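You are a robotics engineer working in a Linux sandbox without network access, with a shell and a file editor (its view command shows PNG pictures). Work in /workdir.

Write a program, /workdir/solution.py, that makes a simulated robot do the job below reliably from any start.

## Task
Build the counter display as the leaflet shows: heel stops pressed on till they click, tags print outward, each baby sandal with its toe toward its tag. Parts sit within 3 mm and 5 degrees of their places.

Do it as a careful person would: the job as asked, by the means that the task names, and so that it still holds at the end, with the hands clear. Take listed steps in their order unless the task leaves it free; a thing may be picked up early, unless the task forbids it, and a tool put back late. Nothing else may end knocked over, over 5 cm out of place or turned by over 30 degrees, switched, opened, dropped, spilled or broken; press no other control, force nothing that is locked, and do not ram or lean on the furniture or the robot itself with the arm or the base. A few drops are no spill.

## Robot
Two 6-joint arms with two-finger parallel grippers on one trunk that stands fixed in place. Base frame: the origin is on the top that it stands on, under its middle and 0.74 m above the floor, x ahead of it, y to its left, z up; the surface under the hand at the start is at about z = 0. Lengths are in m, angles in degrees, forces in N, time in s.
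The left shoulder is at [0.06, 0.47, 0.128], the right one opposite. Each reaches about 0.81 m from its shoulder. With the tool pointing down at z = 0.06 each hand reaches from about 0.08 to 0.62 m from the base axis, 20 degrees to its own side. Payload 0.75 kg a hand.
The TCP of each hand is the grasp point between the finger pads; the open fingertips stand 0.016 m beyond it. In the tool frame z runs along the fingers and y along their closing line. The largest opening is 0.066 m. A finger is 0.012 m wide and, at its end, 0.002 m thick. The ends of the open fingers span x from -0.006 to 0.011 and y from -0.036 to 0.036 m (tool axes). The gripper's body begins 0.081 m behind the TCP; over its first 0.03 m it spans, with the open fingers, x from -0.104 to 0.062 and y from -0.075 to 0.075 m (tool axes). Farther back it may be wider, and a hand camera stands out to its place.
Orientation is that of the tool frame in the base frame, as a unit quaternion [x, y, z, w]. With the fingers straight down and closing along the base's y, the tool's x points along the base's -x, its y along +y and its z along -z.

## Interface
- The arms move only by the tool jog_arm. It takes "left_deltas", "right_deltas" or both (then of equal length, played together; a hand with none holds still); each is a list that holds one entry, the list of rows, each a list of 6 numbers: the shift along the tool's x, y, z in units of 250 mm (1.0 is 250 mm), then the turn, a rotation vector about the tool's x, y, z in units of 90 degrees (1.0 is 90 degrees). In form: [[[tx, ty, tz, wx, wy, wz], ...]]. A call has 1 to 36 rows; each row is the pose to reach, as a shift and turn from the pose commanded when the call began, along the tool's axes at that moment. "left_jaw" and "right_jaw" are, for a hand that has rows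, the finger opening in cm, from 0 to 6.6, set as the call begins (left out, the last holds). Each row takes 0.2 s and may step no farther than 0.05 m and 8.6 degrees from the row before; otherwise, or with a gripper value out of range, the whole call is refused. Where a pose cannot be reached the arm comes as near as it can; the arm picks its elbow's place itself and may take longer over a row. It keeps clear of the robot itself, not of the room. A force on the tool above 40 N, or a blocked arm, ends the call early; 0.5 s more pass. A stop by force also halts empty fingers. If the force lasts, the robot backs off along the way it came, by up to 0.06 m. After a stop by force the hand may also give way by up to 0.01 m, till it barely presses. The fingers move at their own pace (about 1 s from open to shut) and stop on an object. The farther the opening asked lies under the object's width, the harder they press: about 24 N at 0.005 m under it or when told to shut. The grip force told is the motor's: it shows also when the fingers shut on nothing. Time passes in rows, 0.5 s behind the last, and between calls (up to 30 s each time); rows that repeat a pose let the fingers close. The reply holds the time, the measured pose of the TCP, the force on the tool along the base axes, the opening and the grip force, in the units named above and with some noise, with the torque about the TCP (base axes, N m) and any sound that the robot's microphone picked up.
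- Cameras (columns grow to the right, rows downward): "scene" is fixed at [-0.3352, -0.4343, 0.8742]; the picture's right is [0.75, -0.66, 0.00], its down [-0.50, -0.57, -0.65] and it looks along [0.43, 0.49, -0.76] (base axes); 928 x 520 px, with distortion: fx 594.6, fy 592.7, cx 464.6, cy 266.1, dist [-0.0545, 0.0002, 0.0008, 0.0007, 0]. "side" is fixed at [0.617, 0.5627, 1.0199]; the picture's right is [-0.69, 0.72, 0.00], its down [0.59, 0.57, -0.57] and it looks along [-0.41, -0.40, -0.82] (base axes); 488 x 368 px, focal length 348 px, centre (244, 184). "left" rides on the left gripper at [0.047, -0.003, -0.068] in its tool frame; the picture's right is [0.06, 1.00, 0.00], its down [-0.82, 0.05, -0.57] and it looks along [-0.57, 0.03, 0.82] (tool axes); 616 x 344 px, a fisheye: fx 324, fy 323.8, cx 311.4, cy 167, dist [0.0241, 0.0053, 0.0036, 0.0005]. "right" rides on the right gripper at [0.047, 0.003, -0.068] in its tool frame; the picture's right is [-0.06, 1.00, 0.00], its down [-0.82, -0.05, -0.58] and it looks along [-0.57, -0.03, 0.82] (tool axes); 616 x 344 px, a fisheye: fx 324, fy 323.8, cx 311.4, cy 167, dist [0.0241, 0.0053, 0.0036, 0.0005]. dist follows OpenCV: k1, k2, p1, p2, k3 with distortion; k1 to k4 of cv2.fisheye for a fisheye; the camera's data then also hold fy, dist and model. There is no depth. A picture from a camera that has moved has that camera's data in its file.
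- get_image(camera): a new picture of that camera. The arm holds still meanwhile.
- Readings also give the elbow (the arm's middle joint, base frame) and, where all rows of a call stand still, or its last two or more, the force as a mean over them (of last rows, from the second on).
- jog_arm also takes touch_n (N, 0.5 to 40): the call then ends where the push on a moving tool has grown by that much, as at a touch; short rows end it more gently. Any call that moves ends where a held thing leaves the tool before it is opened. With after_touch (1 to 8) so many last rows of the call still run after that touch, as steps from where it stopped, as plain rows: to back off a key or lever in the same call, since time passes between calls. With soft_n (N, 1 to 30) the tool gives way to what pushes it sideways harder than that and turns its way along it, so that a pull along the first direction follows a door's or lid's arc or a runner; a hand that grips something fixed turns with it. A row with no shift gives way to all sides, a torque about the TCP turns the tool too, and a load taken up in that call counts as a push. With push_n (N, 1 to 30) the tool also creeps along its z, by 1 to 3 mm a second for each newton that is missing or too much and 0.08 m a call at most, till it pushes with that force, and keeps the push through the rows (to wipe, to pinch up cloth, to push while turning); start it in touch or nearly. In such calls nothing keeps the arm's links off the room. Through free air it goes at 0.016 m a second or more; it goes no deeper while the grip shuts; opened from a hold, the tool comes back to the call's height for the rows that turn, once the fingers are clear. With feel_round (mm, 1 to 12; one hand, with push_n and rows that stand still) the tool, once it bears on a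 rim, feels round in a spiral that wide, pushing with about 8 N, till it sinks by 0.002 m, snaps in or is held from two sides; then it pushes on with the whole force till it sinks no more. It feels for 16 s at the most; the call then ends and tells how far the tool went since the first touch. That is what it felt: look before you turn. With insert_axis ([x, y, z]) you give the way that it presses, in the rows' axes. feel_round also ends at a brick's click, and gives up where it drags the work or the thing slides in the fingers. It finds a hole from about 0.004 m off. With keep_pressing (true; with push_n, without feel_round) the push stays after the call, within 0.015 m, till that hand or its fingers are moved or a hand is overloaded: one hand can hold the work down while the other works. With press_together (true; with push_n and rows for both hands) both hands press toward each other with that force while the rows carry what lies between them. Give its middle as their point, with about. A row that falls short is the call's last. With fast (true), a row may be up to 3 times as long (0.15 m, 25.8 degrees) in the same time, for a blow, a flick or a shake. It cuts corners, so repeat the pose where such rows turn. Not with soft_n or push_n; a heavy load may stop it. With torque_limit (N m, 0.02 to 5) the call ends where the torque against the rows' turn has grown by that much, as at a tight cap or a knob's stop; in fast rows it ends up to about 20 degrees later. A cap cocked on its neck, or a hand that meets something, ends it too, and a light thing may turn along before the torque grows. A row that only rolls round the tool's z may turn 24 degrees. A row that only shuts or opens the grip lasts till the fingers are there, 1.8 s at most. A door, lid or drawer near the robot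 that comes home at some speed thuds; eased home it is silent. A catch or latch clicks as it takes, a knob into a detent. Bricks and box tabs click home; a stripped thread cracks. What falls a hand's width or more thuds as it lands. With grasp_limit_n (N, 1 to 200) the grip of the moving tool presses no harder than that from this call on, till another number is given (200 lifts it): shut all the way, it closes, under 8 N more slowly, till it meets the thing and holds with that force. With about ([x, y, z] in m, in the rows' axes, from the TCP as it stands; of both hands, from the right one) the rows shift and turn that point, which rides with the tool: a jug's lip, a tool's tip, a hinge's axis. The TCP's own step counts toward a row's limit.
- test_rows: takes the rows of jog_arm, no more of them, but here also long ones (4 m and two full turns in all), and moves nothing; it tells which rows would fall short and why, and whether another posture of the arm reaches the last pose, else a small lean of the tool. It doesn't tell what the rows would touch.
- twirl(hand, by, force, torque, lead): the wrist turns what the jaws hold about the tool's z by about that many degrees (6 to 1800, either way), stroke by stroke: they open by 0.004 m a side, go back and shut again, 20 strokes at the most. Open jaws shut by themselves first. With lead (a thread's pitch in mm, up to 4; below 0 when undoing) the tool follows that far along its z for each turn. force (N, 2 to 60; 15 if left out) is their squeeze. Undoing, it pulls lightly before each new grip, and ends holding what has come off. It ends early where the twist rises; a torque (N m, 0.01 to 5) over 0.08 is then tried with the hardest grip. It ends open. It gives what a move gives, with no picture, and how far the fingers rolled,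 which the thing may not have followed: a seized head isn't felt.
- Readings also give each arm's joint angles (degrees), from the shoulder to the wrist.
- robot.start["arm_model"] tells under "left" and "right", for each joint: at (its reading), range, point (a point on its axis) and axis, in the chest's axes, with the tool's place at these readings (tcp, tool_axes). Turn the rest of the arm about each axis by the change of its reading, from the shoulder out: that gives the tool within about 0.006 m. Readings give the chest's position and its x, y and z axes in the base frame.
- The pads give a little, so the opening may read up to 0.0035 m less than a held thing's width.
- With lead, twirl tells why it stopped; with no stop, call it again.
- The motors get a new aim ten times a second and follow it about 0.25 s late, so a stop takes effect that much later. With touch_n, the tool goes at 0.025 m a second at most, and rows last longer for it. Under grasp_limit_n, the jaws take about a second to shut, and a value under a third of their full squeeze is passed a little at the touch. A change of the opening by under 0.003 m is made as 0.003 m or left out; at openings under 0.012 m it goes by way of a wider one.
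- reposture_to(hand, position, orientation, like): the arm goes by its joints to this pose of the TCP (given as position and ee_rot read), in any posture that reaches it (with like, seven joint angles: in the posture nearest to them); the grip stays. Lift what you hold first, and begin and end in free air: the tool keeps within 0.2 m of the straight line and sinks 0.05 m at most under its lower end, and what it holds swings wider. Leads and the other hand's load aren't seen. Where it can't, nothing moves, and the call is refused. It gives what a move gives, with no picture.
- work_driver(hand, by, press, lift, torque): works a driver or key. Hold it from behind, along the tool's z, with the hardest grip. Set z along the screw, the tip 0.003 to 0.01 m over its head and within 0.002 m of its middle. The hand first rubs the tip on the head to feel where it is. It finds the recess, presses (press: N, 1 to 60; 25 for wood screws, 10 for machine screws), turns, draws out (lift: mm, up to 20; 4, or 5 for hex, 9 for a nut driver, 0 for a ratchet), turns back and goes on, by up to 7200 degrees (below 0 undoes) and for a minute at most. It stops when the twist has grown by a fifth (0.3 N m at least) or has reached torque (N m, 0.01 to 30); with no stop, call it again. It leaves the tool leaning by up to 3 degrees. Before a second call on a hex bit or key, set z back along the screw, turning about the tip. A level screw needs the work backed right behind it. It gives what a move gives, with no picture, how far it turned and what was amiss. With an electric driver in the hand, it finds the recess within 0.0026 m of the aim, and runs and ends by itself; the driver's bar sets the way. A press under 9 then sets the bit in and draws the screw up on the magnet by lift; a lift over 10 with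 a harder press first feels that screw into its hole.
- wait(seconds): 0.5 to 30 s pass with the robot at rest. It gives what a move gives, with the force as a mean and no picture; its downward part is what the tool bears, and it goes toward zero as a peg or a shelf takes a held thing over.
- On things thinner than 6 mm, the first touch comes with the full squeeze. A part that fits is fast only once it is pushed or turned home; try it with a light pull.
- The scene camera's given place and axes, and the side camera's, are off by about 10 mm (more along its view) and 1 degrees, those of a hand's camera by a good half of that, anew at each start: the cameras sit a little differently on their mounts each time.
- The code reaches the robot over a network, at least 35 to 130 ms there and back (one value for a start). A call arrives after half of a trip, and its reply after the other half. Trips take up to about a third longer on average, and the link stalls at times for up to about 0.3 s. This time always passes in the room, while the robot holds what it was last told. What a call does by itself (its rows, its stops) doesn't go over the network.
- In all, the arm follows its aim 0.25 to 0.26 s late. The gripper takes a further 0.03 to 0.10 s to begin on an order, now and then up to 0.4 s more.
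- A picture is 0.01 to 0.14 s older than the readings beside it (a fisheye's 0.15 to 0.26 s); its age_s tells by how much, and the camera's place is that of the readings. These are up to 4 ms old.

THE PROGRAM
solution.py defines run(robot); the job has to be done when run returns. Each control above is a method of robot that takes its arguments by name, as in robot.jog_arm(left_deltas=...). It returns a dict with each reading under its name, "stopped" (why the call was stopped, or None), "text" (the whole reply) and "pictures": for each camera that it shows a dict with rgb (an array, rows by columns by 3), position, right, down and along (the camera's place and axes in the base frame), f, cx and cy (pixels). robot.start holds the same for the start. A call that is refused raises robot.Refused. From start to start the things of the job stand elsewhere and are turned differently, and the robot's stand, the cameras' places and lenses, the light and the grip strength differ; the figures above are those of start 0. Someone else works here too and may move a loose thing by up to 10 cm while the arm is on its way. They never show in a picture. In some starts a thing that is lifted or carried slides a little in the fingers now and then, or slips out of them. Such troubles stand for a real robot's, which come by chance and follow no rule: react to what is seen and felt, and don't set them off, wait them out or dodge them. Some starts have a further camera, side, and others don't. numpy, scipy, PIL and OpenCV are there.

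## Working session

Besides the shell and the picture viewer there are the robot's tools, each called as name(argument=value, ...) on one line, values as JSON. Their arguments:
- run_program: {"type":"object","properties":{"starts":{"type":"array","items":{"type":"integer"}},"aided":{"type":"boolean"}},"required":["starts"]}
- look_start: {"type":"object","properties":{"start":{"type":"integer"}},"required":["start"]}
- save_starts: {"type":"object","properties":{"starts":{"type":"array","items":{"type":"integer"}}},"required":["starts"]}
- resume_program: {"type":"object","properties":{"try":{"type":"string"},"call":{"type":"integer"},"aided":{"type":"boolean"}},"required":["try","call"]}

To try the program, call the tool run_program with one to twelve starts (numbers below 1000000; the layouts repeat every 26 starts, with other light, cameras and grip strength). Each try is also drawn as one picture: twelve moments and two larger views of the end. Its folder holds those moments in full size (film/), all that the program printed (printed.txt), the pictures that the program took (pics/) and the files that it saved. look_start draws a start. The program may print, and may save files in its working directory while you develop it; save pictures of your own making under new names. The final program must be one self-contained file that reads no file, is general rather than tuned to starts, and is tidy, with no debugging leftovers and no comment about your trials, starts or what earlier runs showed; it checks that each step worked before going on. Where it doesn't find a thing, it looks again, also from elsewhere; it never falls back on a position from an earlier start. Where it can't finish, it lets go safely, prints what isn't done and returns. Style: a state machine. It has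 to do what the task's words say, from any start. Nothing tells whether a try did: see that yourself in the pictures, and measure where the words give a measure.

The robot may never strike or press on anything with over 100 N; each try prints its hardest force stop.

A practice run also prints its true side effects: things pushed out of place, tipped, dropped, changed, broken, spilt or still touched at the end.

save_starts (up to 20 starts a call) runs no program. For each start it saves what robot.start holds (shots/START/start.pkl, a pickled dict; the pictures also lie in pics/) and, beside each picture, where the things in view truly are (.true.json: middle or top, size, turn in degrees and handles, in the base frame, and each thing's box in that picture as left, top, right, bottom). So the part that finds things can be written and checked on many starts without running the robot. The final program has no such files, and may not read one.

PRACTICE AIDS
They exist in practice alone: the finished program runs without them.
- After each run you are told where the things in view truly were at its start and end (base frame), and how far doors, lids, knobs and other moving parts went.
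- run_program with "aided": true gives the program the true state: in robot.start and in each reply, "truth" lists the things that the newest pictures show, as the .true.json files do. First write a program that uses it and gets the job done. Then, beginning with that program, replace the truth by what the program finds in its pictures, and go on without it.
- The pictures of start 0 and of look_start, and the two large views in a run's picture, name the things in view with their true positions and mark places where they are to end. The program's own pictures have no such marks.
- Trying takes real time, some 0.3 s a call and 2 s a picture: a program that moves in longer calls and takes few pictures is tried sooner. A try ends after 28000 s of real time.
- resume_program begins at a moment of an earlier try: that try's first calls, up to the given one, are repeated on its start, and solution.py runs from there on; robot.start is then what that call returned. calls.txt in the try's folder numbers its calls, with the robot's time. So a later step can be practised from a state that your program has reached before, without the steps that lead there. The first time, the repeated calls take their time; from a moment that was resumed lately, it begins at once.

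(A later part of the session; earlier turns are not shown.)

```bash
cd /workdir; cat src/d_*.py src/e_*.py
```

```text
# ---------------------------------------------------------------- the plate

PLATE_TOP = 0.024
COLUMNS = (0.085, 0.0, -0.085)
PEG_ROWS = (0.07, -0.03)
SLOT_ROW = -0.097
PEG_HEIGHT = 0.014


def round_outline(eye, radius, bottom, top, feature, n, x=0.0, y=0.0, weight=1.0):
    """The silhouette of a cylinder along z: its bottom rim, its top rim and its sides."""
    towards = np.arctan2(eye[1] - y, eye[0] - x)
    width = np.arccos(min(1.0, radius / max(np.hypot(eye[0] - x, eye[1] - y), 1e-6)))
    edges = []
    for z, end in ((bottom, -1), (top, 1)):
        span = (width, 2 * np.pi - width) if end * (eye[2] - z) > 0 else (-width, width)
        count = int(radius * (span[1] - span[0]) / (3.5 * MM) + 1.5) * (span[1] - span[0] > 0.6)
        rim = arc((x, y, z), radius, towards + np.linspace(*span, count + 2)[1:-1], feature, weight)
        edges.append(rim._replace(outward=rim.outward + end * Z))
    for a in (towards + width, towards - width) if width > 0.3 else ():
        out = rot_z(a) @ X
        edges.append(straight((x, y, bottom) + radius * out, (x, y, top) + radius * out, n, out, feature, weight))
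    return edges


def plate_outline(eye):
    """The plate in its own frame, which lies on the table under its middle with the slots toward -x."""
    edges = rounded_rectangle(0.11475, 0.12975, 0.012, PLATE_TOP - 0.0006, 0.008, "light")
    for y in COLUMNS:
        for out, half, length, n in ((X, 0.0052, 0.02, 8), (-X, 0.0052, 0.02, 8), (Y, 0.0228, 0.003, 2), (-Y, 0.0228, 0.003, 2)):
            middle, along = np.array([SLOT_ROW, y, PLATE_TOP - 0.0006]) + half * out, np.cross(Z, out)
            middle[2] -= 0.5 * MM * ((eye - middle) @ out < 0)
            edges.append(straight(middle - length * along, middle + length * along, n, -out, "light"))
        for x in PEG_ROWS:
            edges += round_outline(eye, 0.00485, PLATE_TOP + 0.002, PLATE_TOP + 0.011, "dark", 3, x, y, weight=0.5)[2:]
    return edges


PLATE_SOLIDS = [box((-0.115, -0.13, 0), (0.115, 0.13, PLATE_TOP))] + [
    cylinder(0.005, PLATE_TOP, PLATE_TOP + PEG_HEIGHT, x, y) for x in PEG_ROWS for y in COLUMNS]


# ---------------------------------------------------------------- the loose parts
# Each part's frame lies under its middle and has the plate's axes once the part is in its place.

def only(stretch, keep):
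    return Edge(stretch.points[keep], stretch.along[keep], stretch.outward[keep], stretch.feature, stretch.weight)


def beside(eye, edges, solid):
    """The edges without the points that are seen before or behind the solid."""
    space = Space([solid])
    return [only(e, space.depth(eye, unit(e.points - eye), 0.5 * MM) > 1) for e in edges]


# A way to pinch a part: the point between the pads, how far down the fingers it lies, the turn of the
# closing line from y, the part's width there, the hand's tilts about that line, and a cost.
Pinch = namedtuple("Pinch", "point depth turn width tilts cost")


class Kind:
    """What all kinds of part share. A rest is a pose in which the part can lie on the table; the
    fingers keep above the height `floor` on it; it sinks by `engage` onto or into its seat. It may
    shift and turn by `play` between the pads; its outline is good to `roughness`."""

    is_round, has_mark, least_support, least_paint = False, False, 0.6, 0.5
    play, roughness, rests = (0.7 * MM, 0.7 * DEG), 0.0, [pose()]

    def paints(self):
        return [self.paint] * len(self.solids)


class Post(Kind):
    family, paint, is_round, radius = "post", "wood", True, 0.013
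    floor, engage = 0.005, PEG_HEIGHT

    def __init__(self, name, length):
        self.name, self.length = name, length
        self.solids = [cylinder(self.radius, 0, length), cylinder(0.005, length, length + 0.008)]
        self.rests = [pose(), pose((-length / 2, 0, self.radius), rot_y(90 * DEG))]
        self.pinches = [Pinch((0, 0, length - drop), 0.004, 0, 0.026, range(-60, 61, 15), cost)
                        for drop, cost in ((min(0.03, 0.4 * length), 0), (0.008, 1))]

    def outline(self, eye):
        body = round_outline(eye, 0.01285, 0.0003, self.length - 0.0004, "warmth", int(self.length / 0.005))
        tenon = round_outline(eye, 0.0049, self.length, self.length + 0.0068, "warmth", 3)[1:]
        return beside(eye, body, self.solids[1]) + beside(eye, tenon, self.solids[0])


class Shelf(Kind):
    family, name, paint, has_mark = "shelf", "shelf", "wood", True
    thickness, pin, pin_top = 0.008, 0.075, 0.017
    solids = [box((-0.088, -0.029, 0), (0.088, 0.029, thickness)), cylinder(0.003, thickness, pin_top, pin)]
    floor, engage = 0.0015, 0.008
    pinches = [Pinch((x, 0, 0.004), 0.01, 0, 0.058, range(-30, 31, 10), (x / 0.02) ** 2) for x in (0, -0.02, 0.02, -0.045, 0.045, -0.068, 0.068)]

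    def outline(self, eye):
        edges = []
        for e in rounded_rectangle(0.0879, 0.02895, 0.01, self.thickness, 0.0065, "warmth"):
            facing = (unit(eye - e.points) * e.outward).sum(1) > 0.2
            edges += [only(e, ~facing), only(e, facing)._replace(feature="light")]
        for x in (-0.05, 0.05):
            rim = arc((x, 0, self.thickness), 0.0053, np.arange(0, 360, 30) * DEG, "light", sense=-1)
            facing = (unit(eye - rim.points) * rim.outward).sum(1) > 0.1
            edges += [only(rim, facing), only(rim, ~facing)._replace(feature="warmth", weight=0.5)]
        return edges

    def outline_with_pin(self, eye):
        return self.outline(eye) + round_outline(eye, 0.0029, self.thickness + MM, self.pin_top - 0.0005, "coolness", 4, self.pin)[1:]

    def mark(self, view, T, occluders):
        """Evidence that the pin stands at the end where this pose has it."""
        evidence = 0.0
        for end in (1, -1):
            head = apply(T, [(end * self.pin, 0, self.pin_top - MM)])
            ray = unit(head[0] - view.eye) @ T[:3, :3]
            behind = np.array([end * self.pin, 0]) + ray[:2] * (self.pin_top - self.thickness) / max(-ray[2], 0.1)
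            patch = view.project(head + MM * np.array([(0, 0, 0), X, -X, Y, -Y]) @ T[:3, :3].T)
            if np.all(abs(behind) < (0.084, 0.024)) and view.is_clear(patch).all() and not occluders.hides(view.eye, head)[0]:
                grey = 1 - 2 * ramp(view.sample(view.feature("warmth"), patch).min(), 0.4, 0.65)
                evidence += end * grey * min(2.0, (0.3 / norm(head[0] - view.eye)) ** 2)
        return evidence


class Stop(Kind):
    family, name, paint, is_round, radius, length = "stop", "heel stop", "black", True, 0.01, 0.022
    least_paint, solids = 0.3, [cylinder(radius, 0, length)]
    rests = [pose(), pose((-length / 2, 0, radius), rot_y(90 * DEG))]
    floor, engage = 0.003, 0.009
    pinches = [Pinch((0, 0, 0.013), 0.005, 0, 0.02, range(-50, 51, 10), 0)]

    def outline(self, eye):
        edges = round_outline(eye, 0.00985, 0.0008, 0.0195, "dark", 6)
        crown = round_outline(eye, 0.0083, 0, self.length, "dark", 1)[1]
        return edges[:1] + edges[2:] + [crown if abs(unit(eye - Z * self.length)[2]) < 0.85 else edges[1]]


class Tag(Kind):
    """A small slab with its print toward -x."""

    family, has_mark = "tag", True
    solids = [box((-0.0045, -0.022, 0), (0.0045, 0.022, 0.034))]
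    rests = [pose(), pose((-0.017, 0, 0.0045), rot_y(90 * DEG))]
    floor, engage = 0.012, 0.008
    pinches = [Pinch((0, 0, 0.026), 0.006, 0, 0.044, range(-60, 61, 10), 0), Pinch((0, 0, 0.026), 0.006, 90 * DEG, 0.009, range(-45, 46, 15), 0)]

    def __init__(self, colour):
        self.name, self.paint = colour + " tag", colour

    def outline(self, eye):
        middle, half = self.solids[0].T[:3, 3], self.solids[0].half
        faces = [(sign * np.eye(3)[k], half[k]) for k in range(3) for sign in (1, -1)]
        edges = []
        for (a, ha), (b, hb) in itertools.product(faces, faces):
            if a @ b == 0 and (eye - middle) @ a > ha and (eye - middle) @ b <= hb:
                centre, reach = middle + a * ha + b * hb, np.cross(a, b) * (half - MM)
                edges.append(straight(centre - reach, centre + reach, int(norm(reach) / 0.002) + 1, a + b, self.paint + "ness"))
        return edges

    def mark(self, view, T, occluders):
        """Evidence that the print is on the face where this pose has it."""
        towards = apply(inverse(T), view.eye) - Z * 0.017
        sharpness, face = abs(unit(towards)[0]) / norm(towards), np.sign(towards[0])
        y, z = (axis.ravel() for axis in np.meshgrid(np.arange(-17, 18), np.arange(5, 30)))
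        points = apply(T, np.c_[np.full(len(y), face * 4.5), y, z] * MM)
        uv = view.project(points)
        clear = view.is_clear(uv) & ~occluders.hides(view.eye, points)
        if sharpness < 0.7 or clear.mean() < 0.7:
            return 0.0
        text = (z >= 23) | ((z >= 13) & (abs(y) <= 11))
        terms = np.c_[text, np.ones(len(y)), y, z][clear]
        brighter = np.linalg.lstsq(terms, view.sample(view.feature("lightness"), uv)[clear], rcond=None)[0][0]
        return face * (1 - 2 * ramp(brighter, 0.02, 0.1)) * min(2.0, sharpness ** 2 / 2)


class Sandal(Kind):
    """A sole with its toe toward -x, arched bands over it and a strap round the heel."""

    family, least_support, play, roughness = "sandal", 0.45, (2.5 * MM, 3 * DEG), 0.7 * MM
    half_length, sole_top, floor, engage = 0.0675, 0.0107, 0.0025, 0.0
    pinches = [Pinch((0.012, 0.0022, 0.006), 0.01, 0, 0.035, range(-40, 41, 10), 0)]
    STATIONS = np.linspace(-90, 90, 11) * DEG
    LEFT = CubicSpline(STATIONS, np.array([0, 6.6, 17.1, 21.7, 22.9, 19.4, 17.9, 17.2, 14.6, 8.8, -0.3]) * MM)
    RIGHT = CubicSpline(STATIONS, np.array([0, -10, -20.1, -22.5, -22.1, -15.1, -13.6, -15.5, -14.4, -8.4, -0.3]) * MM)

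    def __init__(self, colour, bands, heel_height):
        """Each band is given in mm: where its left and right feet stand, its width and its height."""
        self.name, self.paint = colour + " sandal", colour
        stations = np.linspace(-90, 90, 31) * DEG
        x = self.half_length * np.sin(stations)
        self.sole = np.c_[np.r_[x, x[-2::-1]], np.r_[self.RIGHT(stations), self.LEFT(stations[-2::-1])], np.full(61, self.sole_top)]
        self.ribbons = [self.band(*np.array(band) * MM) for band in bands]
        around = np.linspace(-90, 90, 13) * DEG
        loop = np.vstack([[22, -15], np.c_[34 + 28.4 * np.cos(around), 0.2 + 14.9 * np.sin(around)], [22, 15.4]])
        loop = np.c_[loop, heel_height + 0.165 * (loop[:, 0] - 36)] * MM
        self.ribbons.append((loop + Z * 0.0032, loop - Z * 0.0032))
        for foot, head in ((15.8, 14.4), (-14.8, -14)):
            upright = line((44.8, foot, 10.8), (44.8, head, heel_height), 5) * MM
            self.ribbons.append((upright + X * 0.0031, upright - X * 0.0031))
        top = max(rail[:, 2].max() for ribbon in self.ribbons for rail in ribbon)
        self.solids = [box((-0.0675, -0.023, 0), (-0.005, 0.023, self.sole_top)), box((-0.005, -0.016, 0), (0.0675, 0.019, self.sole_top)),
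                       box((-0.05, -0.021, self.sole_top), (-0.01, 0.021, 0.031)), box((-0.005, -0.015, self.sole_top), (0.033, 0.018, top)),
                       box((0.033, -0.015, self.sole_top), (0.063, 0.016, (heel_height + 7) * MM))]

    def paints(self):
        return ["wood"] * 2 + [self.paint] * 3

    def band(self, left, right, width, height):
        angles, middle, rails = np.linspace(2, 178, 19) * DEG, (left + right) / 2, []
        for side in (1, -1):
            x = middle + (left - right) / 2 * np.cos(angles) + side * width / 2
            a, b = self.LEFT(np.arcsin(x / self.half_length)), self.RIGHT(np.arcsin(x / self.half_length))
            rise = height + 0.325 * (x - middle) - self.sole_top
            rails.append(np.c_[x, (a + b) / 2 + ((a - b) / 2 - 0.0004) * np.cos(angles), self.sole_top + rise * np.sin(angles) ** 0.95])
        return rails

    def outline(self, eye):
        ahead = unit(Z * 0.02 - eye)
        across = unit(np.cross(ahead, (0.3, 0.2, 1)))
        axes = np.c_[across, np.cross(ahead, across), ahead]

        def pixels(points):
            local = (points - eye) @ axes
            return np.clip(local[..., :2] / np.maximum(local[..., 2:], 0.005) * norm(eye) * 1500 + 200, 0, 399)

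        def is_bare(points):
            u, v = np.round(pixels(points)).astype(int).T
            return straps[v, u] == 0

        def sideways(points, along, outward):
            side = np.cross(unit(points - eye), along)
            lean = (unit(side) * outward).sum(1)
            return unit(side) * np.sign(lean)[:, None], (abs(lean) > 0.15) & (norm(side) > 0.3)

        straps = np.zeros((400, 400), np.uint8)
        for a, b in self.ribbons:
            for quad in pixels(np.stack([a[1:], a[:-1], b[:-1], b[1:]], 1)):
                cv2.fillConvexPoly(straps, (quad * 16).astype(np.int32), 1, shift=4)
        points, along = (self.sole[1:] + self.sole[:-1]) / 2, unit(np.diff(self.sole, axis=0))
        outward = np.cross(along, Z)
        points[(unit(eye - points) * outward).sum(1) > 0.05, 2] = 0.0012
        side, keep = sideways(points, along, outward)
        edges = [only(edge(points, along, outward, "warmth", 0.7), keep & is_bare(points + side * 2 * MM) & is_bare(points - side * 2 * MM))]
        for rail, other in (pair for ribbon in self.ribbons for pair in (ribbon, ribbon[::-1])):
            points, along = (rail[1:] + rail[:-1]) / 2, unit(np.diff(rail, axis=0))
            face = unit(np.cross(along, (rail - other)[1:]))
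            side, keep = sideways(points, along, np.cross(face, along))
            keep &= is_bare(points + side * 1.5 * MM) & is_bare(points + side * 2.5 * MM)
            points = points + 0.8 * MM * face * np.sign((face * side).sum(1))[:, None]
            edges.append(only(edge(points, along, side, self.paint + "ness"), keep))
        return edges


POSTS = [Post("short post", 0.04), Post("medium post", 0.075), Post("tall post", 0.11)]
SHELF, STOP = Shelf(), Stop()
TAGS = [Tag(colour) for colour in ("red", "blue", "green")]
SANDALS = [Sandal("red", [(-36.3, -36.1, 21.2, 25.4), (21.9, 11, 21.3, 51.4)], 38.3),
           Sandal("blue", [(-44, -44.1, 11.1, 22.5), (-26.6, -26.5, 12.1, 28.7), (0.3, 16.3, 13.8, 45.6), (16.2, -1.9, 14.1, 43.8)], 33.2),
           Sandal("green", [(-42.5, -13.6, 13.1, 30.3), (-14, -43.2, 14, 32.3), (23.2, 13.7, 11.3, 51.4)], 36.2)]


# ---------------------------------------------------------------- arms

FRICTION_BAND = np.array([0.12, 0.55, 0.35, 0.2, 0.25, 0.2]) * DEG
GIVE = np.array([0.2, 0.19, 0.24, 0.7, 0.7, 0.7]) * DEG  # how far each joint yields to one newton metre
SHOULDER = np.eye(6)[1]
# Expected size of an arm's faults: joint zeros, camera place and turn, shoulder place and turn, tool place.
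FAULT_SIZE = np.r_[np.array([1.5, 1, 1, 3, 2, 3]) * DEG, [7 * MM] * 3, [0.6 * DEG] * 3,
                   [0.7 * MM] * 3, np.array([0.5, 0.5, 0.05]) * DEG, [0.5 * MM] * 3]


class Trouble(Exception):
    """A step did not go as planned."""


class Arm:
    """One arm. Joint angles are the ones that its motors read; poses are calibrated."""

    def __init__(self, robot, name):
        self.robot, self.name = robot, name
        side = 1 if name == "right" else -1
        self.chain = Chain(side)
        self.nominal_mount = pose((0.0469, side * 0.0028, -0.068), rot_z(-side * 176.55 * DEG) @ rot_y(35.08 * DEG) @ rot_z(-90 * DEG))
        self.calibrate(np.zeros(len(FAULT_SIZE)))
        self.play, self.sag, self.clicks = np.zeros(6), np.zeros(6), 0
        self.take(robot.start)
        self.aim = self.q
        self.rested = True
        self.table_colour = table_colour(View(robot.start["pictures"][name], self, self.q))

    def calibrate(self, fault):
        shoulder = pose(self.chain.shoulder)
        self.fault, self.zeros, self.tip = fault, fault[:6], pose(fault[18:])
        self.mount = nudged(self.nominal_mount, fault[6:12])
        self.stand = nudged(shoulder, fault[12:18]) @ inverse(shoulder)

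    def frames(self, q):
        upper, fore, tool = self.chain.frames(q + self.zeros)
        return self.stand @ upper, self.stand @ fore, self.stand @ tool @ self.tip

    def tool(self, q=None):
        return self.frames(self.q if q is None else q)[2]

    def camera(self, q):
        return self.tool(q) @ self.mount

    def slopes(self, function):
        """How each fault nudges the pose that the function returns."""
        fault, T, columns = self.fault, function(), []
        for step in 1e-5 * np.eye(len(fault)):
            self.calibrate(fault + step)
            columns.append(difference(function(), T) / 1e-5)
        self.calibrate(fault)
        return np.array(columns).T

    def solve(self, T):
        return self.chain.solve(inverse(self.stand) @ T @ inverse(self.tip)) - self.zeros

    def joints(self, T):
        """The joint readings that put the tool at this pose, or None."""
        q = self.solve(T)
        return q if np.all((q > JOINT_LOW) & (q < JOINT_HIGH)) else None

    def strain(self, T):
        """How awkward each of the tool poses is for the arm; infinite where it is out of reach."""
        q = self.solve(T)
        spare = np.minimum(q - JOINT_LOW, JOINT_HIGH - q) / DEG
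        cost = ((ramp(spare, 15, 0) ** 2).sum(-1) + 4 * ramp(spare[..., 2], 30, 0) ** 2
                + (q[..., 3] / (50 * DEG)) ** 2 + (q[..., 5] / (200 * DEG)) ** 2)
        return np.where(spare.min(-1) > 4, cost, np.inf)

    def take(self, reply):
        """Takes over the readings; the rounded joint angles and tool pose refine each other."""
        self.reply, self.opening = reply, reply[self.name + "_gripper_width"]
        self.bearing, self.squeeze = reply[self.name + "_force"][2], reply[self.name + "_finger_force"]
        self.clicks += any(text.startswith("heard") and ("snap" in text or "click" in text) for text in reply["text"].splitlines())
        q = np.delete(reply[self.name + "_joint angles"], 2) * DEG
        read = pose(reply[self.name + "_position"], Rotation.from_quat(reply[self.name + "_ee_rot"]).as_matrix())
        J, weight = self.chain.jacobian(q), spread(0.1 * MM, 0.05 * DEG)
        self.q = q + np.linalg.solve(J.T @ weight @ J + spread(0.03 * DEG, 0.03 * DEG), J.T @ weight @ difference(read, self.chain.tool(q)))

    def rows(self, aims):
        back = inverse(self.chain.tool(self.aim))
        steps = [back @ self.chain.tool(q) for q in aims]
        return [[[float(v) for v in np.r_[T[:3, 3] / 0.25, rotvec(T[:3, :3]) / (np.pi / 2)]] for T in steps]]

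    def send(self, aims, jaw=None):
        """Runs one call through these joint aims."""
        order = {self.name + "_deltas": self.rows(aims)}
        if jaw is not None:
            order[self.name + "_jaw"] = float(np.clip(jaw, 0, FULL_OPENING) * 100)
        was, steps = self.q, np.diff([self.aim] + list(aims), axis=0)
        self.take(self.robot.jog_arm(**order))
        if self.reply["stopped"] or "out of reach" in self.reply["text"]:
            self.aim, self.play, self.rested = self.q, np.zeros(6), False
            raise Trouble(f"the {self.name} arm was stopped: {self.reply['stopped'] or 'out of reach'}")
        far = abs(steps).sum(0) > 4 * FRICTION_BAND
        for step in np.where(far, steps, (steps.sum(0) - self.q + was) / len(steps)):
            self.play = np.clip(self.play + step / FRICTION_BAND, -1, 1)
        self.aim, self.rested = aims[-1], len(aims) > 2 and np.array_equal(aims[-1], aims[-3])

    def divide(self, a, b, stride):
        """Joint aims from a to b that move the tool by no more than the stride each."""
        n = max(1, int(np.ceil(abs(b - a).max() / (stride * 200 * DEG))))
        while True:
            aims = line(a, b, n + 1)
            tools = [self.chain.tool(q) for q in aims]
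            steps = np.array([difference(A, B) for A, B in zip(tools[1:], tools)])
            if norm(steps[:, :3]).max() <= stride and norm(steps[:, 3:]).max() <= stride * 180 * DEG:
                return list(aims[1:])
            n += 1 + n // 8

    def follow(self, path, jaw=None, stride=0.044):
        """Goes through the joint waypoints and comes to rest."""
        aims = []
        for a, b in zip([self.aim] + path, path):
            aims += self.divide(a, b, stride) + [b]
        aims += [aims[-1]] * 2
        for part in np.array_split(aims, 1 + len(aims) // 30):
            self.send(list(part), jaw)

    def glide(self, T, step=0.015, touching=False):
        """Moves the tool straight to a pose, aiming beyond it by the friction and by the sag last seen in free air."""
        start = self.tool()
        way = difference(T, start)
        count = int(max(norm(way[:3]) / step, norm(way[3:]) / (5 * DEG))) + 1
        path = [self.joints(nudged(start, way * share)) for share in np.arange(1, count + 1) / count]
        if any(q is None for q in path):
            raise Trouble(f"the {self.name} arm cannot reach that far")
        if not touching:
            self.sag = self.aim - self.q - self.play * FRICTION_BAND
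        moves = abs(path[-1] - self.q) > 0.5 * FRICTION_BAND.min()
        play = np.where(moves, 0.25 * self.play + 0.75 * np.sign(path[-1] - self.q), self.play)
        aims = [q + self.sag + play * FRICTION_BAND for q in path]
        self.send(self.divide(self.aim, aims[0], 0.04) + aims[1:] + aims[-1:] * 2)

    def rise(self, height):
        """Lifts the tool straight off what it touches, by as much of this height as it reaches."""
        heights = [h for h in np.linspace(0, height, 9) if self.joints(shifted(self.tool(), Z * h)) is not None]
        self.glide(shifted(self.tool(), Z * max(heights, default=0.0)), touching=True)

    def line_up(self, T, point, tolerance):
        """Brings the tool to where a dip of the shoulder alone takes a point of it to its place under the pose T.

        The joints stick and slip, so each try ends a little off; the shoulder moves the hand almost straight down."""
        goal, target = self.joints(T), apply(T, point)
        if goal is None:
            raise Trouble(f"the {self.name} arm cannot reach that far")
        arc = (apply(self.tool(goal + 0.01 * SHOULDER), point) - target) / 0.01
        self.glide(shifted(T, Z * 0.016))
        self.glide(self.tool(goal + SHOULDER * 0.008 / arc[2]))
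        for k in range(8):
            miss = apply(self.tool(self.q + SHOULDER * (goal - self.q)), point) - target
            note("   miss", (miss - arc * miss[2] / arc[2])[:2] / MM, "h %.1f" % ((apply(self.tool(), point) - target)[2] / MM), (self.q - goal) / DEG * 10)  # dev
            if norm(miss - arc * miss[2] / arc[2]) < tolerance * (1 + k / 8):
                break
            self.glide(self.tool(goal + SHOULDER * min(self.q[1] - goal[1], 0.004 / arc[2])))

    def sink(self, point, level):
        """Dips by the shoulder until a point of the tool is at this height or something bears it; tells how much is left."""
        for _ in range(5):
            left = apply(self.tool(), point)[2] - level
            if left < 0 or self.bearing > 7:
                break
            turn = max(left + MM, 2.5 * MM) / -self.chain.jacobian(self.q)[2, 1] + (1 - self.play[1]) * FRICTION_BAND[1]
            self.send([self.aim + SHOULDER * turn * share for share in (0.4, 0.7, 1.0, 1.0, 1.0)])
            self.play[1] = 1.0
            note("   sink %.1f -> %.1f" % (left / MM, (apply(self.tool(), point)[2] - level) / MM), self.reply[self.name + "_force"])  # dev
        return apply(self.tool(), point)[2] - level

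    def bear_down(self, point, force):
        """Adds about this force, straight down, to what a point of the tool presses with."""
        lever = self.tool()[:3, :3] @ point
        torques = self.chain.jacobian(self.q).T @ np.r_[-Z, np.cross(Z, lever)] * force
        self.send([self.aim + GIVE * torques] * 4)

    def set_jaw(self, opening):
        self.send([self.aim] * 3, opening)

    def look(self):
        if not self.rested:
            self.send([self.aim] * 3)
        return View(self.robot.get_image(camera=self.name)["pictures"][self.name], self, self.q)
```

```bash
cd /workdir; cat src/f_*.py src/g_*.py src/h_*.py
```

```text
# ---------------------------------------------------------------- routes through free air

UPPER_ARM_SOLID = box((-0.03, -0.035, -0.03), (0.08, 0.035, 0.335))
UPPER_SKIN = skin(box((-0.03, -0.035, 0.18), (0.08, 0.035, 0.335)), 0.055)
FORE_SKIN = skin(box((-0.035, -0.045, -0.03), (0.035, 0.045, FOREARM + 0.03)), 0.046)
LEVERS = np.array([0.8, 0.8, 0.55, 0.3, 0.33, 0.14])
ROUTE_MARGIN = 0.022


def perch(arm, bearing, radius, z, tilt=0.0):
    """A tool pose in the arm's own plane; the bearing counts from straight ahead toward the middle."""
    turn = rot_z(arm.chain.side * bearing)
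    return pose(arm.chain.shoulder * [1, 1, 0] + turn @ X * radius + Z * z, turn @ rot_y(tilt) @ DOWN)


class Router:
    """Finds an arm's way through a space, with what its hand carries (points in the tool frame)."""

    def __init__(self, arm, space, opening, load=()):
        self.arm, self.space = arm, space
        self.tips = np.vstack([fingers_skin(opening), np.reshape(load, (-1, 3))])
        self.own = Space([UPPER_ARM_SOLID])

    def body_gap(self, q, limit):
        """The room round the arm behind the fingers, and between the hand and the upper arm."""
        upper, fore, tool = self.arm.frames(q)
        for points in (apply(tool, PALM_SKIN), apply(fore, FORE_SKIN), apply(upper, UPPER_SKIN)):
            limit = self.space.gap(points, limit)
        return self.own.gap(apply(inverse(upper) @ tool, np.vstack([PALM_SKIN[::3], self.tips[::3]])), limit)

    def outside(self, q):
        """Points on the hand and the forearm."""
        _, fore, tool = self.arm.frames(q)
        return np.vstack([apply(tool, self.tips[::3]), apply(tool, PALM_SKIN), apply(fore, FORE_SKIN)])

    def gap(self, q, limit=0.06):
        return self.space.gap(apply(self.arm.tool(q), self.tips), self.body_gap(q, limit))

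    def is_free(self, a, b, margin_a=ROUTE_MARGIN, margin_b=ROUTE_MARGIN):
        """Whether the straight way in the joints keeps the margin, which may taper toward its ends."""
        length, gone = abs(b - a) @ LEVERS + 1e-9, 0.0
        while gone < length:
            margin = min(ROUTE_MARGIN, margin_a + 0.1 * gone, margin_b + 0.1 * (length - gone))
            spare = self.gap(a + (b - a) * gone / length) - margin
            if spare < 0:
                return False
            gone += max(0.008, 1.3 * spare)
        return True

    def ways_out(self, q):
        """Short straight ways from q into freer air, as lists of waypoints."""
        T, ways = self.arm.tool(q), [[q]]
        margin = self.gap(q) - 2 * MM
        inward = unit((self.arm.chain.shoulder - T[:3, 3]) * [1, 1, 0])
        for direction in (Z, -T[:3, 2], unit(Z + inward), unit(Z - inward)):
            way = [q]
            for rise in (0.04, 0.09, 0.15, 0.22):
                step = self.arm.joints(shifted(T, direction * rise))
                if step is None or not self.is_free(way[-1], step, margin + 0.1 * (rise - 0.04)):
                    break
                way = way + [step]
                ways.append(way)
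        return ways

    def route(self, a, b):
        """Joint waypoints from a to b, or None."""
        margin_a, margin_b = self.gap(a) - 2 * MM, self.gap(b) - 2 * MM
        if self.is_free(a, b, margin_a, margin_b):
            return [b]
        outs, ins = self.ways_out(a), self.ways_out(b)
        random = np.random.default_rng(0)
        vias = [[]]
        for _ in range(30):
            bearing = random.uniform(min(a[0], b[0]) - 0.3, max(a[0], b[0]) + 0.3)
            q = self.arm.joints(perch(self.arm, bearing, random.uniform(0.22, 0.42), random.uniform(0.2, 0.34), random.uniform(-0.3, 0.3)))
            if q is not None and self.gap(q) > 1.5 * ROUTE_MARGIN:
                vias.append([np.r_[q[:5], random.choice([a[5], b[5], 0.0])]])
        options = [(out, via, back[::-1]) for out in outs for via in vias for back in ins]
        options.sort(key=lambda option: (abs(np.diff(sum(option, []), axis=0)) @ LEVERS).sum() + 0.5 * len(option[1]))
        known = {}
        for out, via, back in options:
            legs = list(zip([out[-1]] + via, via + [back[0]]))
            for p, q in legs:
                key = p.tobytes(), q.tobytes()
                if key not in known:
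                    known[key] = self.is_free(p, q, margin_a if p is a else ROUTE_MARGIN, margin_b if q is b else ROUTE_MARGIN)
                if not known[key]:
                    break
            else:
                return self.shortened(out + via + back, margin_a, margin_b)[1:]
        return None

    def shortened(self, path, margin_a, margin_b):
        k = 1
        while k < len(path) - 1:
            if self.is_free(path[k - 1], path[k + 1], margin_a if k == 1 else ROUTE_MARGIN, margin_b if k == len(path) - 2 else ROUTE_MARGIN):
                path = path[:k] + path[k + 1:]
            else:
                k += 1
        return path


# ---------------------------------------------------------------- calibration on the plate and the fingers

CELL = 0.004
GRID = np.stack(np.meshgrid(np.arange(-0.08, 0.76, CELL), np.arange(-0.8, 0.8, CELL), [0.0], indexing="ij"), -1)[:, :, 0]
PLATE_FREEDOM = np.array([1.0, 1.0, 0.3 * MM, 0.03 * DEG, 0.03 * DEG, 3.0])
Sighting = namedtuple("Sighting", "arm q seen information of_plate")


def from_above(view, image, z, depth=None):
    """The image as it would lie on a level plane at this height, and where that plane is in view."""
    uv = view.project(GRID + Z * z)
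    clear = view.is_clear(uv)
    if depth is not None:
        clear &= view.sample(depth, uv) > norm(GRID + Z * z - view.eye)
    return view.sample(image, uv), clear


def stencil(half_x, half_y, yaw, size):
    cells = np.stack(np.meshgrid(*[np.arange(-size, size + 1) * CELL] * 2, indexing="ij"), -1) @ rot_z(yaw)[:2, :2]
    return np.clip((np.array([half_x, half_y]) - abs(cells)) / CELL + 0.5, 0, 1).prod(-1).astype(np.float32)


def plate_guesses(view):
    """Poses at which a light, plain patch of the plate's size lies in the picture, the likeliest first."""
    light, clear = from_above(view, cv2.GaussianBlur(view.feature("light"), (0, 0), 1.5), PLATE_TOP)
    clear = clear.astype(np.float32)
    bright = clear * np.clip(1 + (light - np.percentile(light[clear > 0], 93)), 0, 1).astype(np.float32)
    guesses = []
    for yaw in np.arange(-90, 90, 10) * DEG:
        inner = stencil(0.11, 0.125, yaw, 55)
        ring = stencil(0.14, 0.155, yaw, 55) - stencil(0.12, 0.135, yaw, 55)
        score = sum(sign * cv2.filter2D(bright, -1, kernel) / (cv2.filter2D(clear, -1, kernel) + 0.3 * kernel.sum())
                    for sign, kernel in ((1, inner), (-1, ring)))
        at = np.unravel_index(np.argmax(score), score.shape)
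        guesses += [(score[at], pose(GRID[at], rot_z(yaw + turn))) for turn in (0, np.pi)]
    return [T for _, T in sorted(guesses, key=lambda guess: -guess[0])]


class Calibration:
    """Estimates both arms' faults and the plate's pose from all sightings together."""

    def __init__(self, arms):
        self.arms, self.sightings, self.plate = arms, [], None
        count = len(FAULT_SIZE)
        self.columns = {arm: slice(6 + k * count, 6 + (k + 1) * count) for k, arm in enumerate(arms)}
        self.prior = np.diag(np.r_[PLATE_FREEDOM, FAULT_SIZE, FAULT_SIZE] ** -2.0)
        self.information = self.prior

    @staticmethod
    def weakened(information, shift, turn):
        """The information left when the pose itself is only good to these deviations."""
        return np.linalg.inv(np.linalg.inv(information + spread(1.0, 1.0)) + np.linalg.inv(spread(shift, turn)))

    def see_fingers(self, view):
        fits = [fit_outline([view], lambda eye: finger_outline(view.opening), view.tool @ pose(shift),
                            spread(8 * MM, DEG), (32, 16, 8, 4, 2), masked=False)
                for shift in itertools.product(*[(0, -8 * MM, 8 * MM)] * 3)]
        fit = max(fits, key=lambda fit: fit.matched)
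        if support(fit) > 0.8:
            self.add(view, fit, 0.5 * MM, 0.4 * DEG, False)
        return support(fit) > 0.8

    def see_plate(self, view, occluders):
        """Adds a sighting of the plate if it shows well in the view."""
        known = any(s.of_plate and s.arm is view.arm for s in self.sightings)
        guesses = [self.plate] if known else plate_guesses(view)[:8]
        fits = [fit_outline([view], plate_outline, T, spread(0.02, 3 * DEG), reaches, occluders)
                for T in guesses for reaches in ((20, 12, 6, 3, 2, 2), (10, 6, 3, 2, 2), (4, 2, 2))]
        fit = max(fits, key=lambda fit: fit.matched)
        if fit.matched < 60 or support(fit) < 0.75:
            return False
        if self.plate is None:
            self.plate = pose(fit.T[:3, 3] * [1, 1, 0], rot_z(heading(fit.T)))
        self.add(view, fit, 0.3 * MM, 0.07 * DEG, True)
        return True

    def add(self, view, fit, shift, turn, of_plate):
        axes = np.kron(np.eye(2), fit.T[:3, :3])
        information = axes.T @ self.weakened(fit.information, shift, turn) @ axes
        self.sightings.append(Sighting(view.arm, view.q, inverse(view.T) @ fit.T, information, of_plate))
        self.solve()
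        view.refresh()

    def terms(self, sighting):
        """A sighting's miss and its slopes by all unknowns, along the seen thing's own axes."""
        arm = sighting.arm

        def seen():
            return (arm.camera(sighting.q) if sighting.of_plate else arm.mount) @ sighting.seen
        slopes = np.zeros((6, len(self.prior)))
        slopes[:, :6] = -np.eye(6) * sighting.of_plate
        slopes[:, self.columns[arm]] = arm.slopes(seen)
        axes = np.kron(np.eye(2), seen()[:3, :3].T)
        return axes @ difference(seen(), self.plate if sighting.of_plate else np.eye(4)), axes @ slopes

    def solve(self):
        for _ in range(3):
            level = np.zeros(6) if self.plate is None else difference(self.plate, pose(self.plate[:3, 3] * [1, 1, 0], rot_z(heading(self.plate))))
            information, pull = self.prior.copy(), self.prior @ np.concatenate([level] + [arm.fault for arm in self.arms])
            for sighting in self.sightings:
                miss, slopes = self.terms(sighting)
                weight = sighting.information
                if sighting is not self.sightings[-1]:
                    weight = weight / (1 + miss @ weight @ miss / 50)
                information += slopes.T @ weight @ slopes
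                pull += slopes.T @ weight @ miss
            step = -np.linalg.solve(information, pull)
            if self.plate is not None:
                self.plate = nudged(self.plate, step[:6])
            for arm in self.arms:
                arm.calibrate(arm.fault + step[self.columns[arm]])
            self.information = information
            if abs(step).max() < 1e-3:
                break

    def forecast(self, view):
        """What a sighting of the plate in a view yet to be taken would add to the information."""
        edges = plate_outline(apply(inverse(self.plate), view.eye))
        points, along = np.vstack([e.points for e in edges]), np.vstack([e.along for e in edges])
        uv = view.project(apply(self.plate, points))
        normal = unit(view.project(apply(self.plate, points + 1e-4 * along)) - uv) @ [[0, 1], [-1, 0]]
        clear = view.is_clear(uv + 10 * normal) & view.is_clear(uv - 10 * normal)
        if clear.mean() < 0.6:
            return None
        slope = Match(view, points[clear], uv[clear], normal[clear], None, None, None).misses(self.plate)[1]
        slopes = self.terms(Sighting(view.arm, view.q, inverse(view.T) @ self.plate, None, True))[1]
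        slopes = np.kron(np.eye(2), self.plate[:3, :3]) @ slopes
        return slopes.T @ self.weakened(slope.T @ slope / 0.64, 0.3 * MM, 0.07 * DEG) @ slopes

    def best_viewpoints(self, last, router, count):
        """Joint angles from which further sightings of the plate tell the most about an arm."""
        arm, random, options = last.arm, np.random.default_rng(1), []
        for _ in range(6000):
            R = rot_z(random.uniform(-np.pi, np.pi)) @ rot(np.r_[random.uniform(-0.6, 0.6, 2), 0]) @ DOWN
            T = pose(self.plate[:3, 3] + np.r_[random.uniform(-0.3, 0.3, 2), random.uniform(0.17, 0.34)], R)
            camera = apply(inverse(T @ arm.nominal_mount), self.plate[:3, 3])
            q = arm.joints(T) if camera[2] > 0.8 * norm(camera) and camera[1] < 0 else None
            if q is not None and len(options) < 70 and router.gap(q) > 0.03:
                gain = self.forecast(View(last.picture, arm, q))
                options += [(q, gain)] * (gain is not None)
        chosen, information = [], self.information
        for _ in range(min(count, len(options))):
            q, gain = options.pop(int(np.argmax([np.linalg.slogdet(information + gain)[1] for _, gain in options])))
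            chosen, information = chosen + [q], information + gain
        return chosen


def in_order(start, stops):
    """The joint angles ordered into a short tour."""
    tour, stops = [start], list(stops)
    while stops:
        tour.append(stops.pop(int(np.argmin([(abs(q - tour[-1]) * [2, 2, 2, 1, 1, 1]).max() for q in stops]))))
    return tour[1:]


# ---------------------------------------------------------------- the room

LEAFLET_HALF_WIDTH, LEAFLET_HALF_DEPTH = 0.21, 0.097
PARTS_ZONE = box((-1, -1, 0), (1, 1, 0.125))
LEAFLET_ZONE = box((0.5, -1, 0), (1, 1, 0.3))


def leaflet_solids():
    """The leaning card and the room that its prop takes, in a frame on the table under their middle."""
    half = LEAFLET_HALF_WIDTH
    return placed(pose(-X * 0.101, rot_y(28.5 * DEG)), [box((0, -half, 0), (0.05, half, 0.297))]) + [
        box((x, -half, 0), (LEAFLET_HALF_DEPTH, half, top)) for x, top in ((-0.06, 0.07), (-0.01, 0.16), (0.04, 0.26))]


class Room:
    """Where the table was seen bare. Walls are taken to stand wherever the table seen so far ends."""

    def __init__(self):
        self.bare, self.seen, self.covered = np.zeros((3,) + GRID.shape[:2])
        self.back, self.left, self.right = 0.6, 0.57, -0.57
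        self.leaflet = None

    def walls(self):
        return [box((self.back, -2, 0), (2, 2, 2)), box((-2, self.left, 0), (2, 2, 2)), box((-2, -2, 0), (2, self.right, 2))]

    def leaflet_solids(self):
        return [] if self.leaflet is None else placed(self.leaflet, leaflet_solids())

    def solids(self):
        return self.walls() + (self.leaflet_solids() or [LEAFLET_ZONE])

    @staticmethod
    def is_steep(view, points):
        distance = norm(points - view.eye)
        return (distance < 0.55) & (view.eye[2] > 0.62 * distance)

    def add(self, view):
        table, clear = from_above(view, view.feature("table"), 0.0, view.depth_image(Space(view.robot_shape), 0.01))
        clear &= view.eye[2] > 0.3 * norm(GRID - view.eye)
        self.seen += clear
        self.bare += clear * table
        inner = cv2.erode(clear.astype(np.uint8), np.ones((11, 11), np.uint8)) > 0
        self.covered += inner & self.is_steep(view, GRID)
        bare = cv2.morphologyEx((self.bare > 0.7).astype(np.uint8), cv2.MORPH_OPEN, np.ones((7, 7), np.uint8))
        _, labels, stats, _ = cv2.connectedComponentsWithStats(bare)
        cells = GRID[(bare > 0) & (stats[labels, cv2.CC_STAT_AREA] > 500) & (GRID[..., 0] > 0.05)]
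        if len(cells) > 500:
            x, y = np.sort(cells[:, 0]), np.sort(cells[:, 1])
            self.back, self.left, self.right = max(0.6, x[-20]), max(0.57, y[-20]), min(-0.57, y[20])

    def find_leaflet(self, plate):
        """Fits the leaflet's footprint to the gap in the bare table beyond the plate."""
        bare = np.minimum(self.bare, 1).astype(np.float32)
        taken = ((self.seen > 0) - bare).astype(np.float32)
        ahead = GRID[..., 0] > plate[0, 3] + 0.15
        best = []
        for yaw in np.arange(-20, 21, 2) * DEG:
            inner = stencil(LEAFLET_HALF_DEPTH, LEAFLET_HALF_WIDTH, yaw, 66)
            ring = stencil(LEAFLET_HALF_DEPTH + 0.016, LEAFLET_HALF_WIDTH + 0.016, yaw, 66) - inner
            rim = inner - stencil(LEAFLET_HALF_DEPTH - 0.016, LEAFLET_HALF_WIDTH - 0.016, yaw, 66)
            score = (cv2.filter2D(bare, -1, ring - 2 * inner) + 0.3 * cv2.filter2D(taken, -1, rim)) / ring.sum() * ahead
            at = np.unravel_index(np.argmax(score), score.shape)
            best.append((score[at], pose(GRID[at], rot_z(yaw))))
        score, T = max(best, key=lambda entry: entry[0])
        self.leaflet = T if score > 0.5 else None
        return score

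    def wanted(self, plate):
        """Spots on the table where a part could lie, and what a further view of each is worth."""
        spots, covered = GRID[::6, ::6].reshape(-1, 3), self.covered[::6, ::6].ravel()
        keep = ((spots[:, 0] > -0.03) & (spots[:, 0] < self.back + 0.02) & (spots[:, 1] < self.left + 0.02)
                & (spots[:, 1] > self.right - 0.02))
        taken = TRUNK + placed(plate, PLATE_SOLIDS[:1]) + self.leaflet_solids()
        keep &= Space(taken).distances(spots + Z * 0.01).min(0) > 0.015
        return spots[keep], np.array([1.0, 0.35, 0.05, 0.0])[np.minimum(covered[keep], 3).astype(int)]


def lookouts(last):
    """The views that an arm could take from high above the table."""
    arm, views = last.arm, []
    for bearing in np.arange(-45, 121, 15) * DEG:
        for radius, z, tilt in ((0.2, 0.28, 15), (0.2, 0.22, 40), (0.3, 0.28, 15), (0.4, 0.28, 15), (0.36, 0.3, 0), (0.45, 0.32, -15)):
            for roll in (0, -60, 60) if bearing < 20 * DEG else (0,):
                q = arm.joints(perch(arm, bearing, radius, z, tilt * DEG) @ pose(turn=rot_z(roll * DEG)))
                if q is not None:
                    views.append(q)
    return views


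def shown(last, q, spots, space):
    """Which spots a picture from these joint angles would show well."""
    view = View(last.picture, last.arm, q)
    uv = view.project(spots[:, None] + 0.02 * np.array([X, -X, Y, -Y, 2 * Z]))
    return view.is_clear(uv).all(1) & Room.is_steep(view, spots) & ~space.hides(view.eye, spots + Z * 0.01)
```

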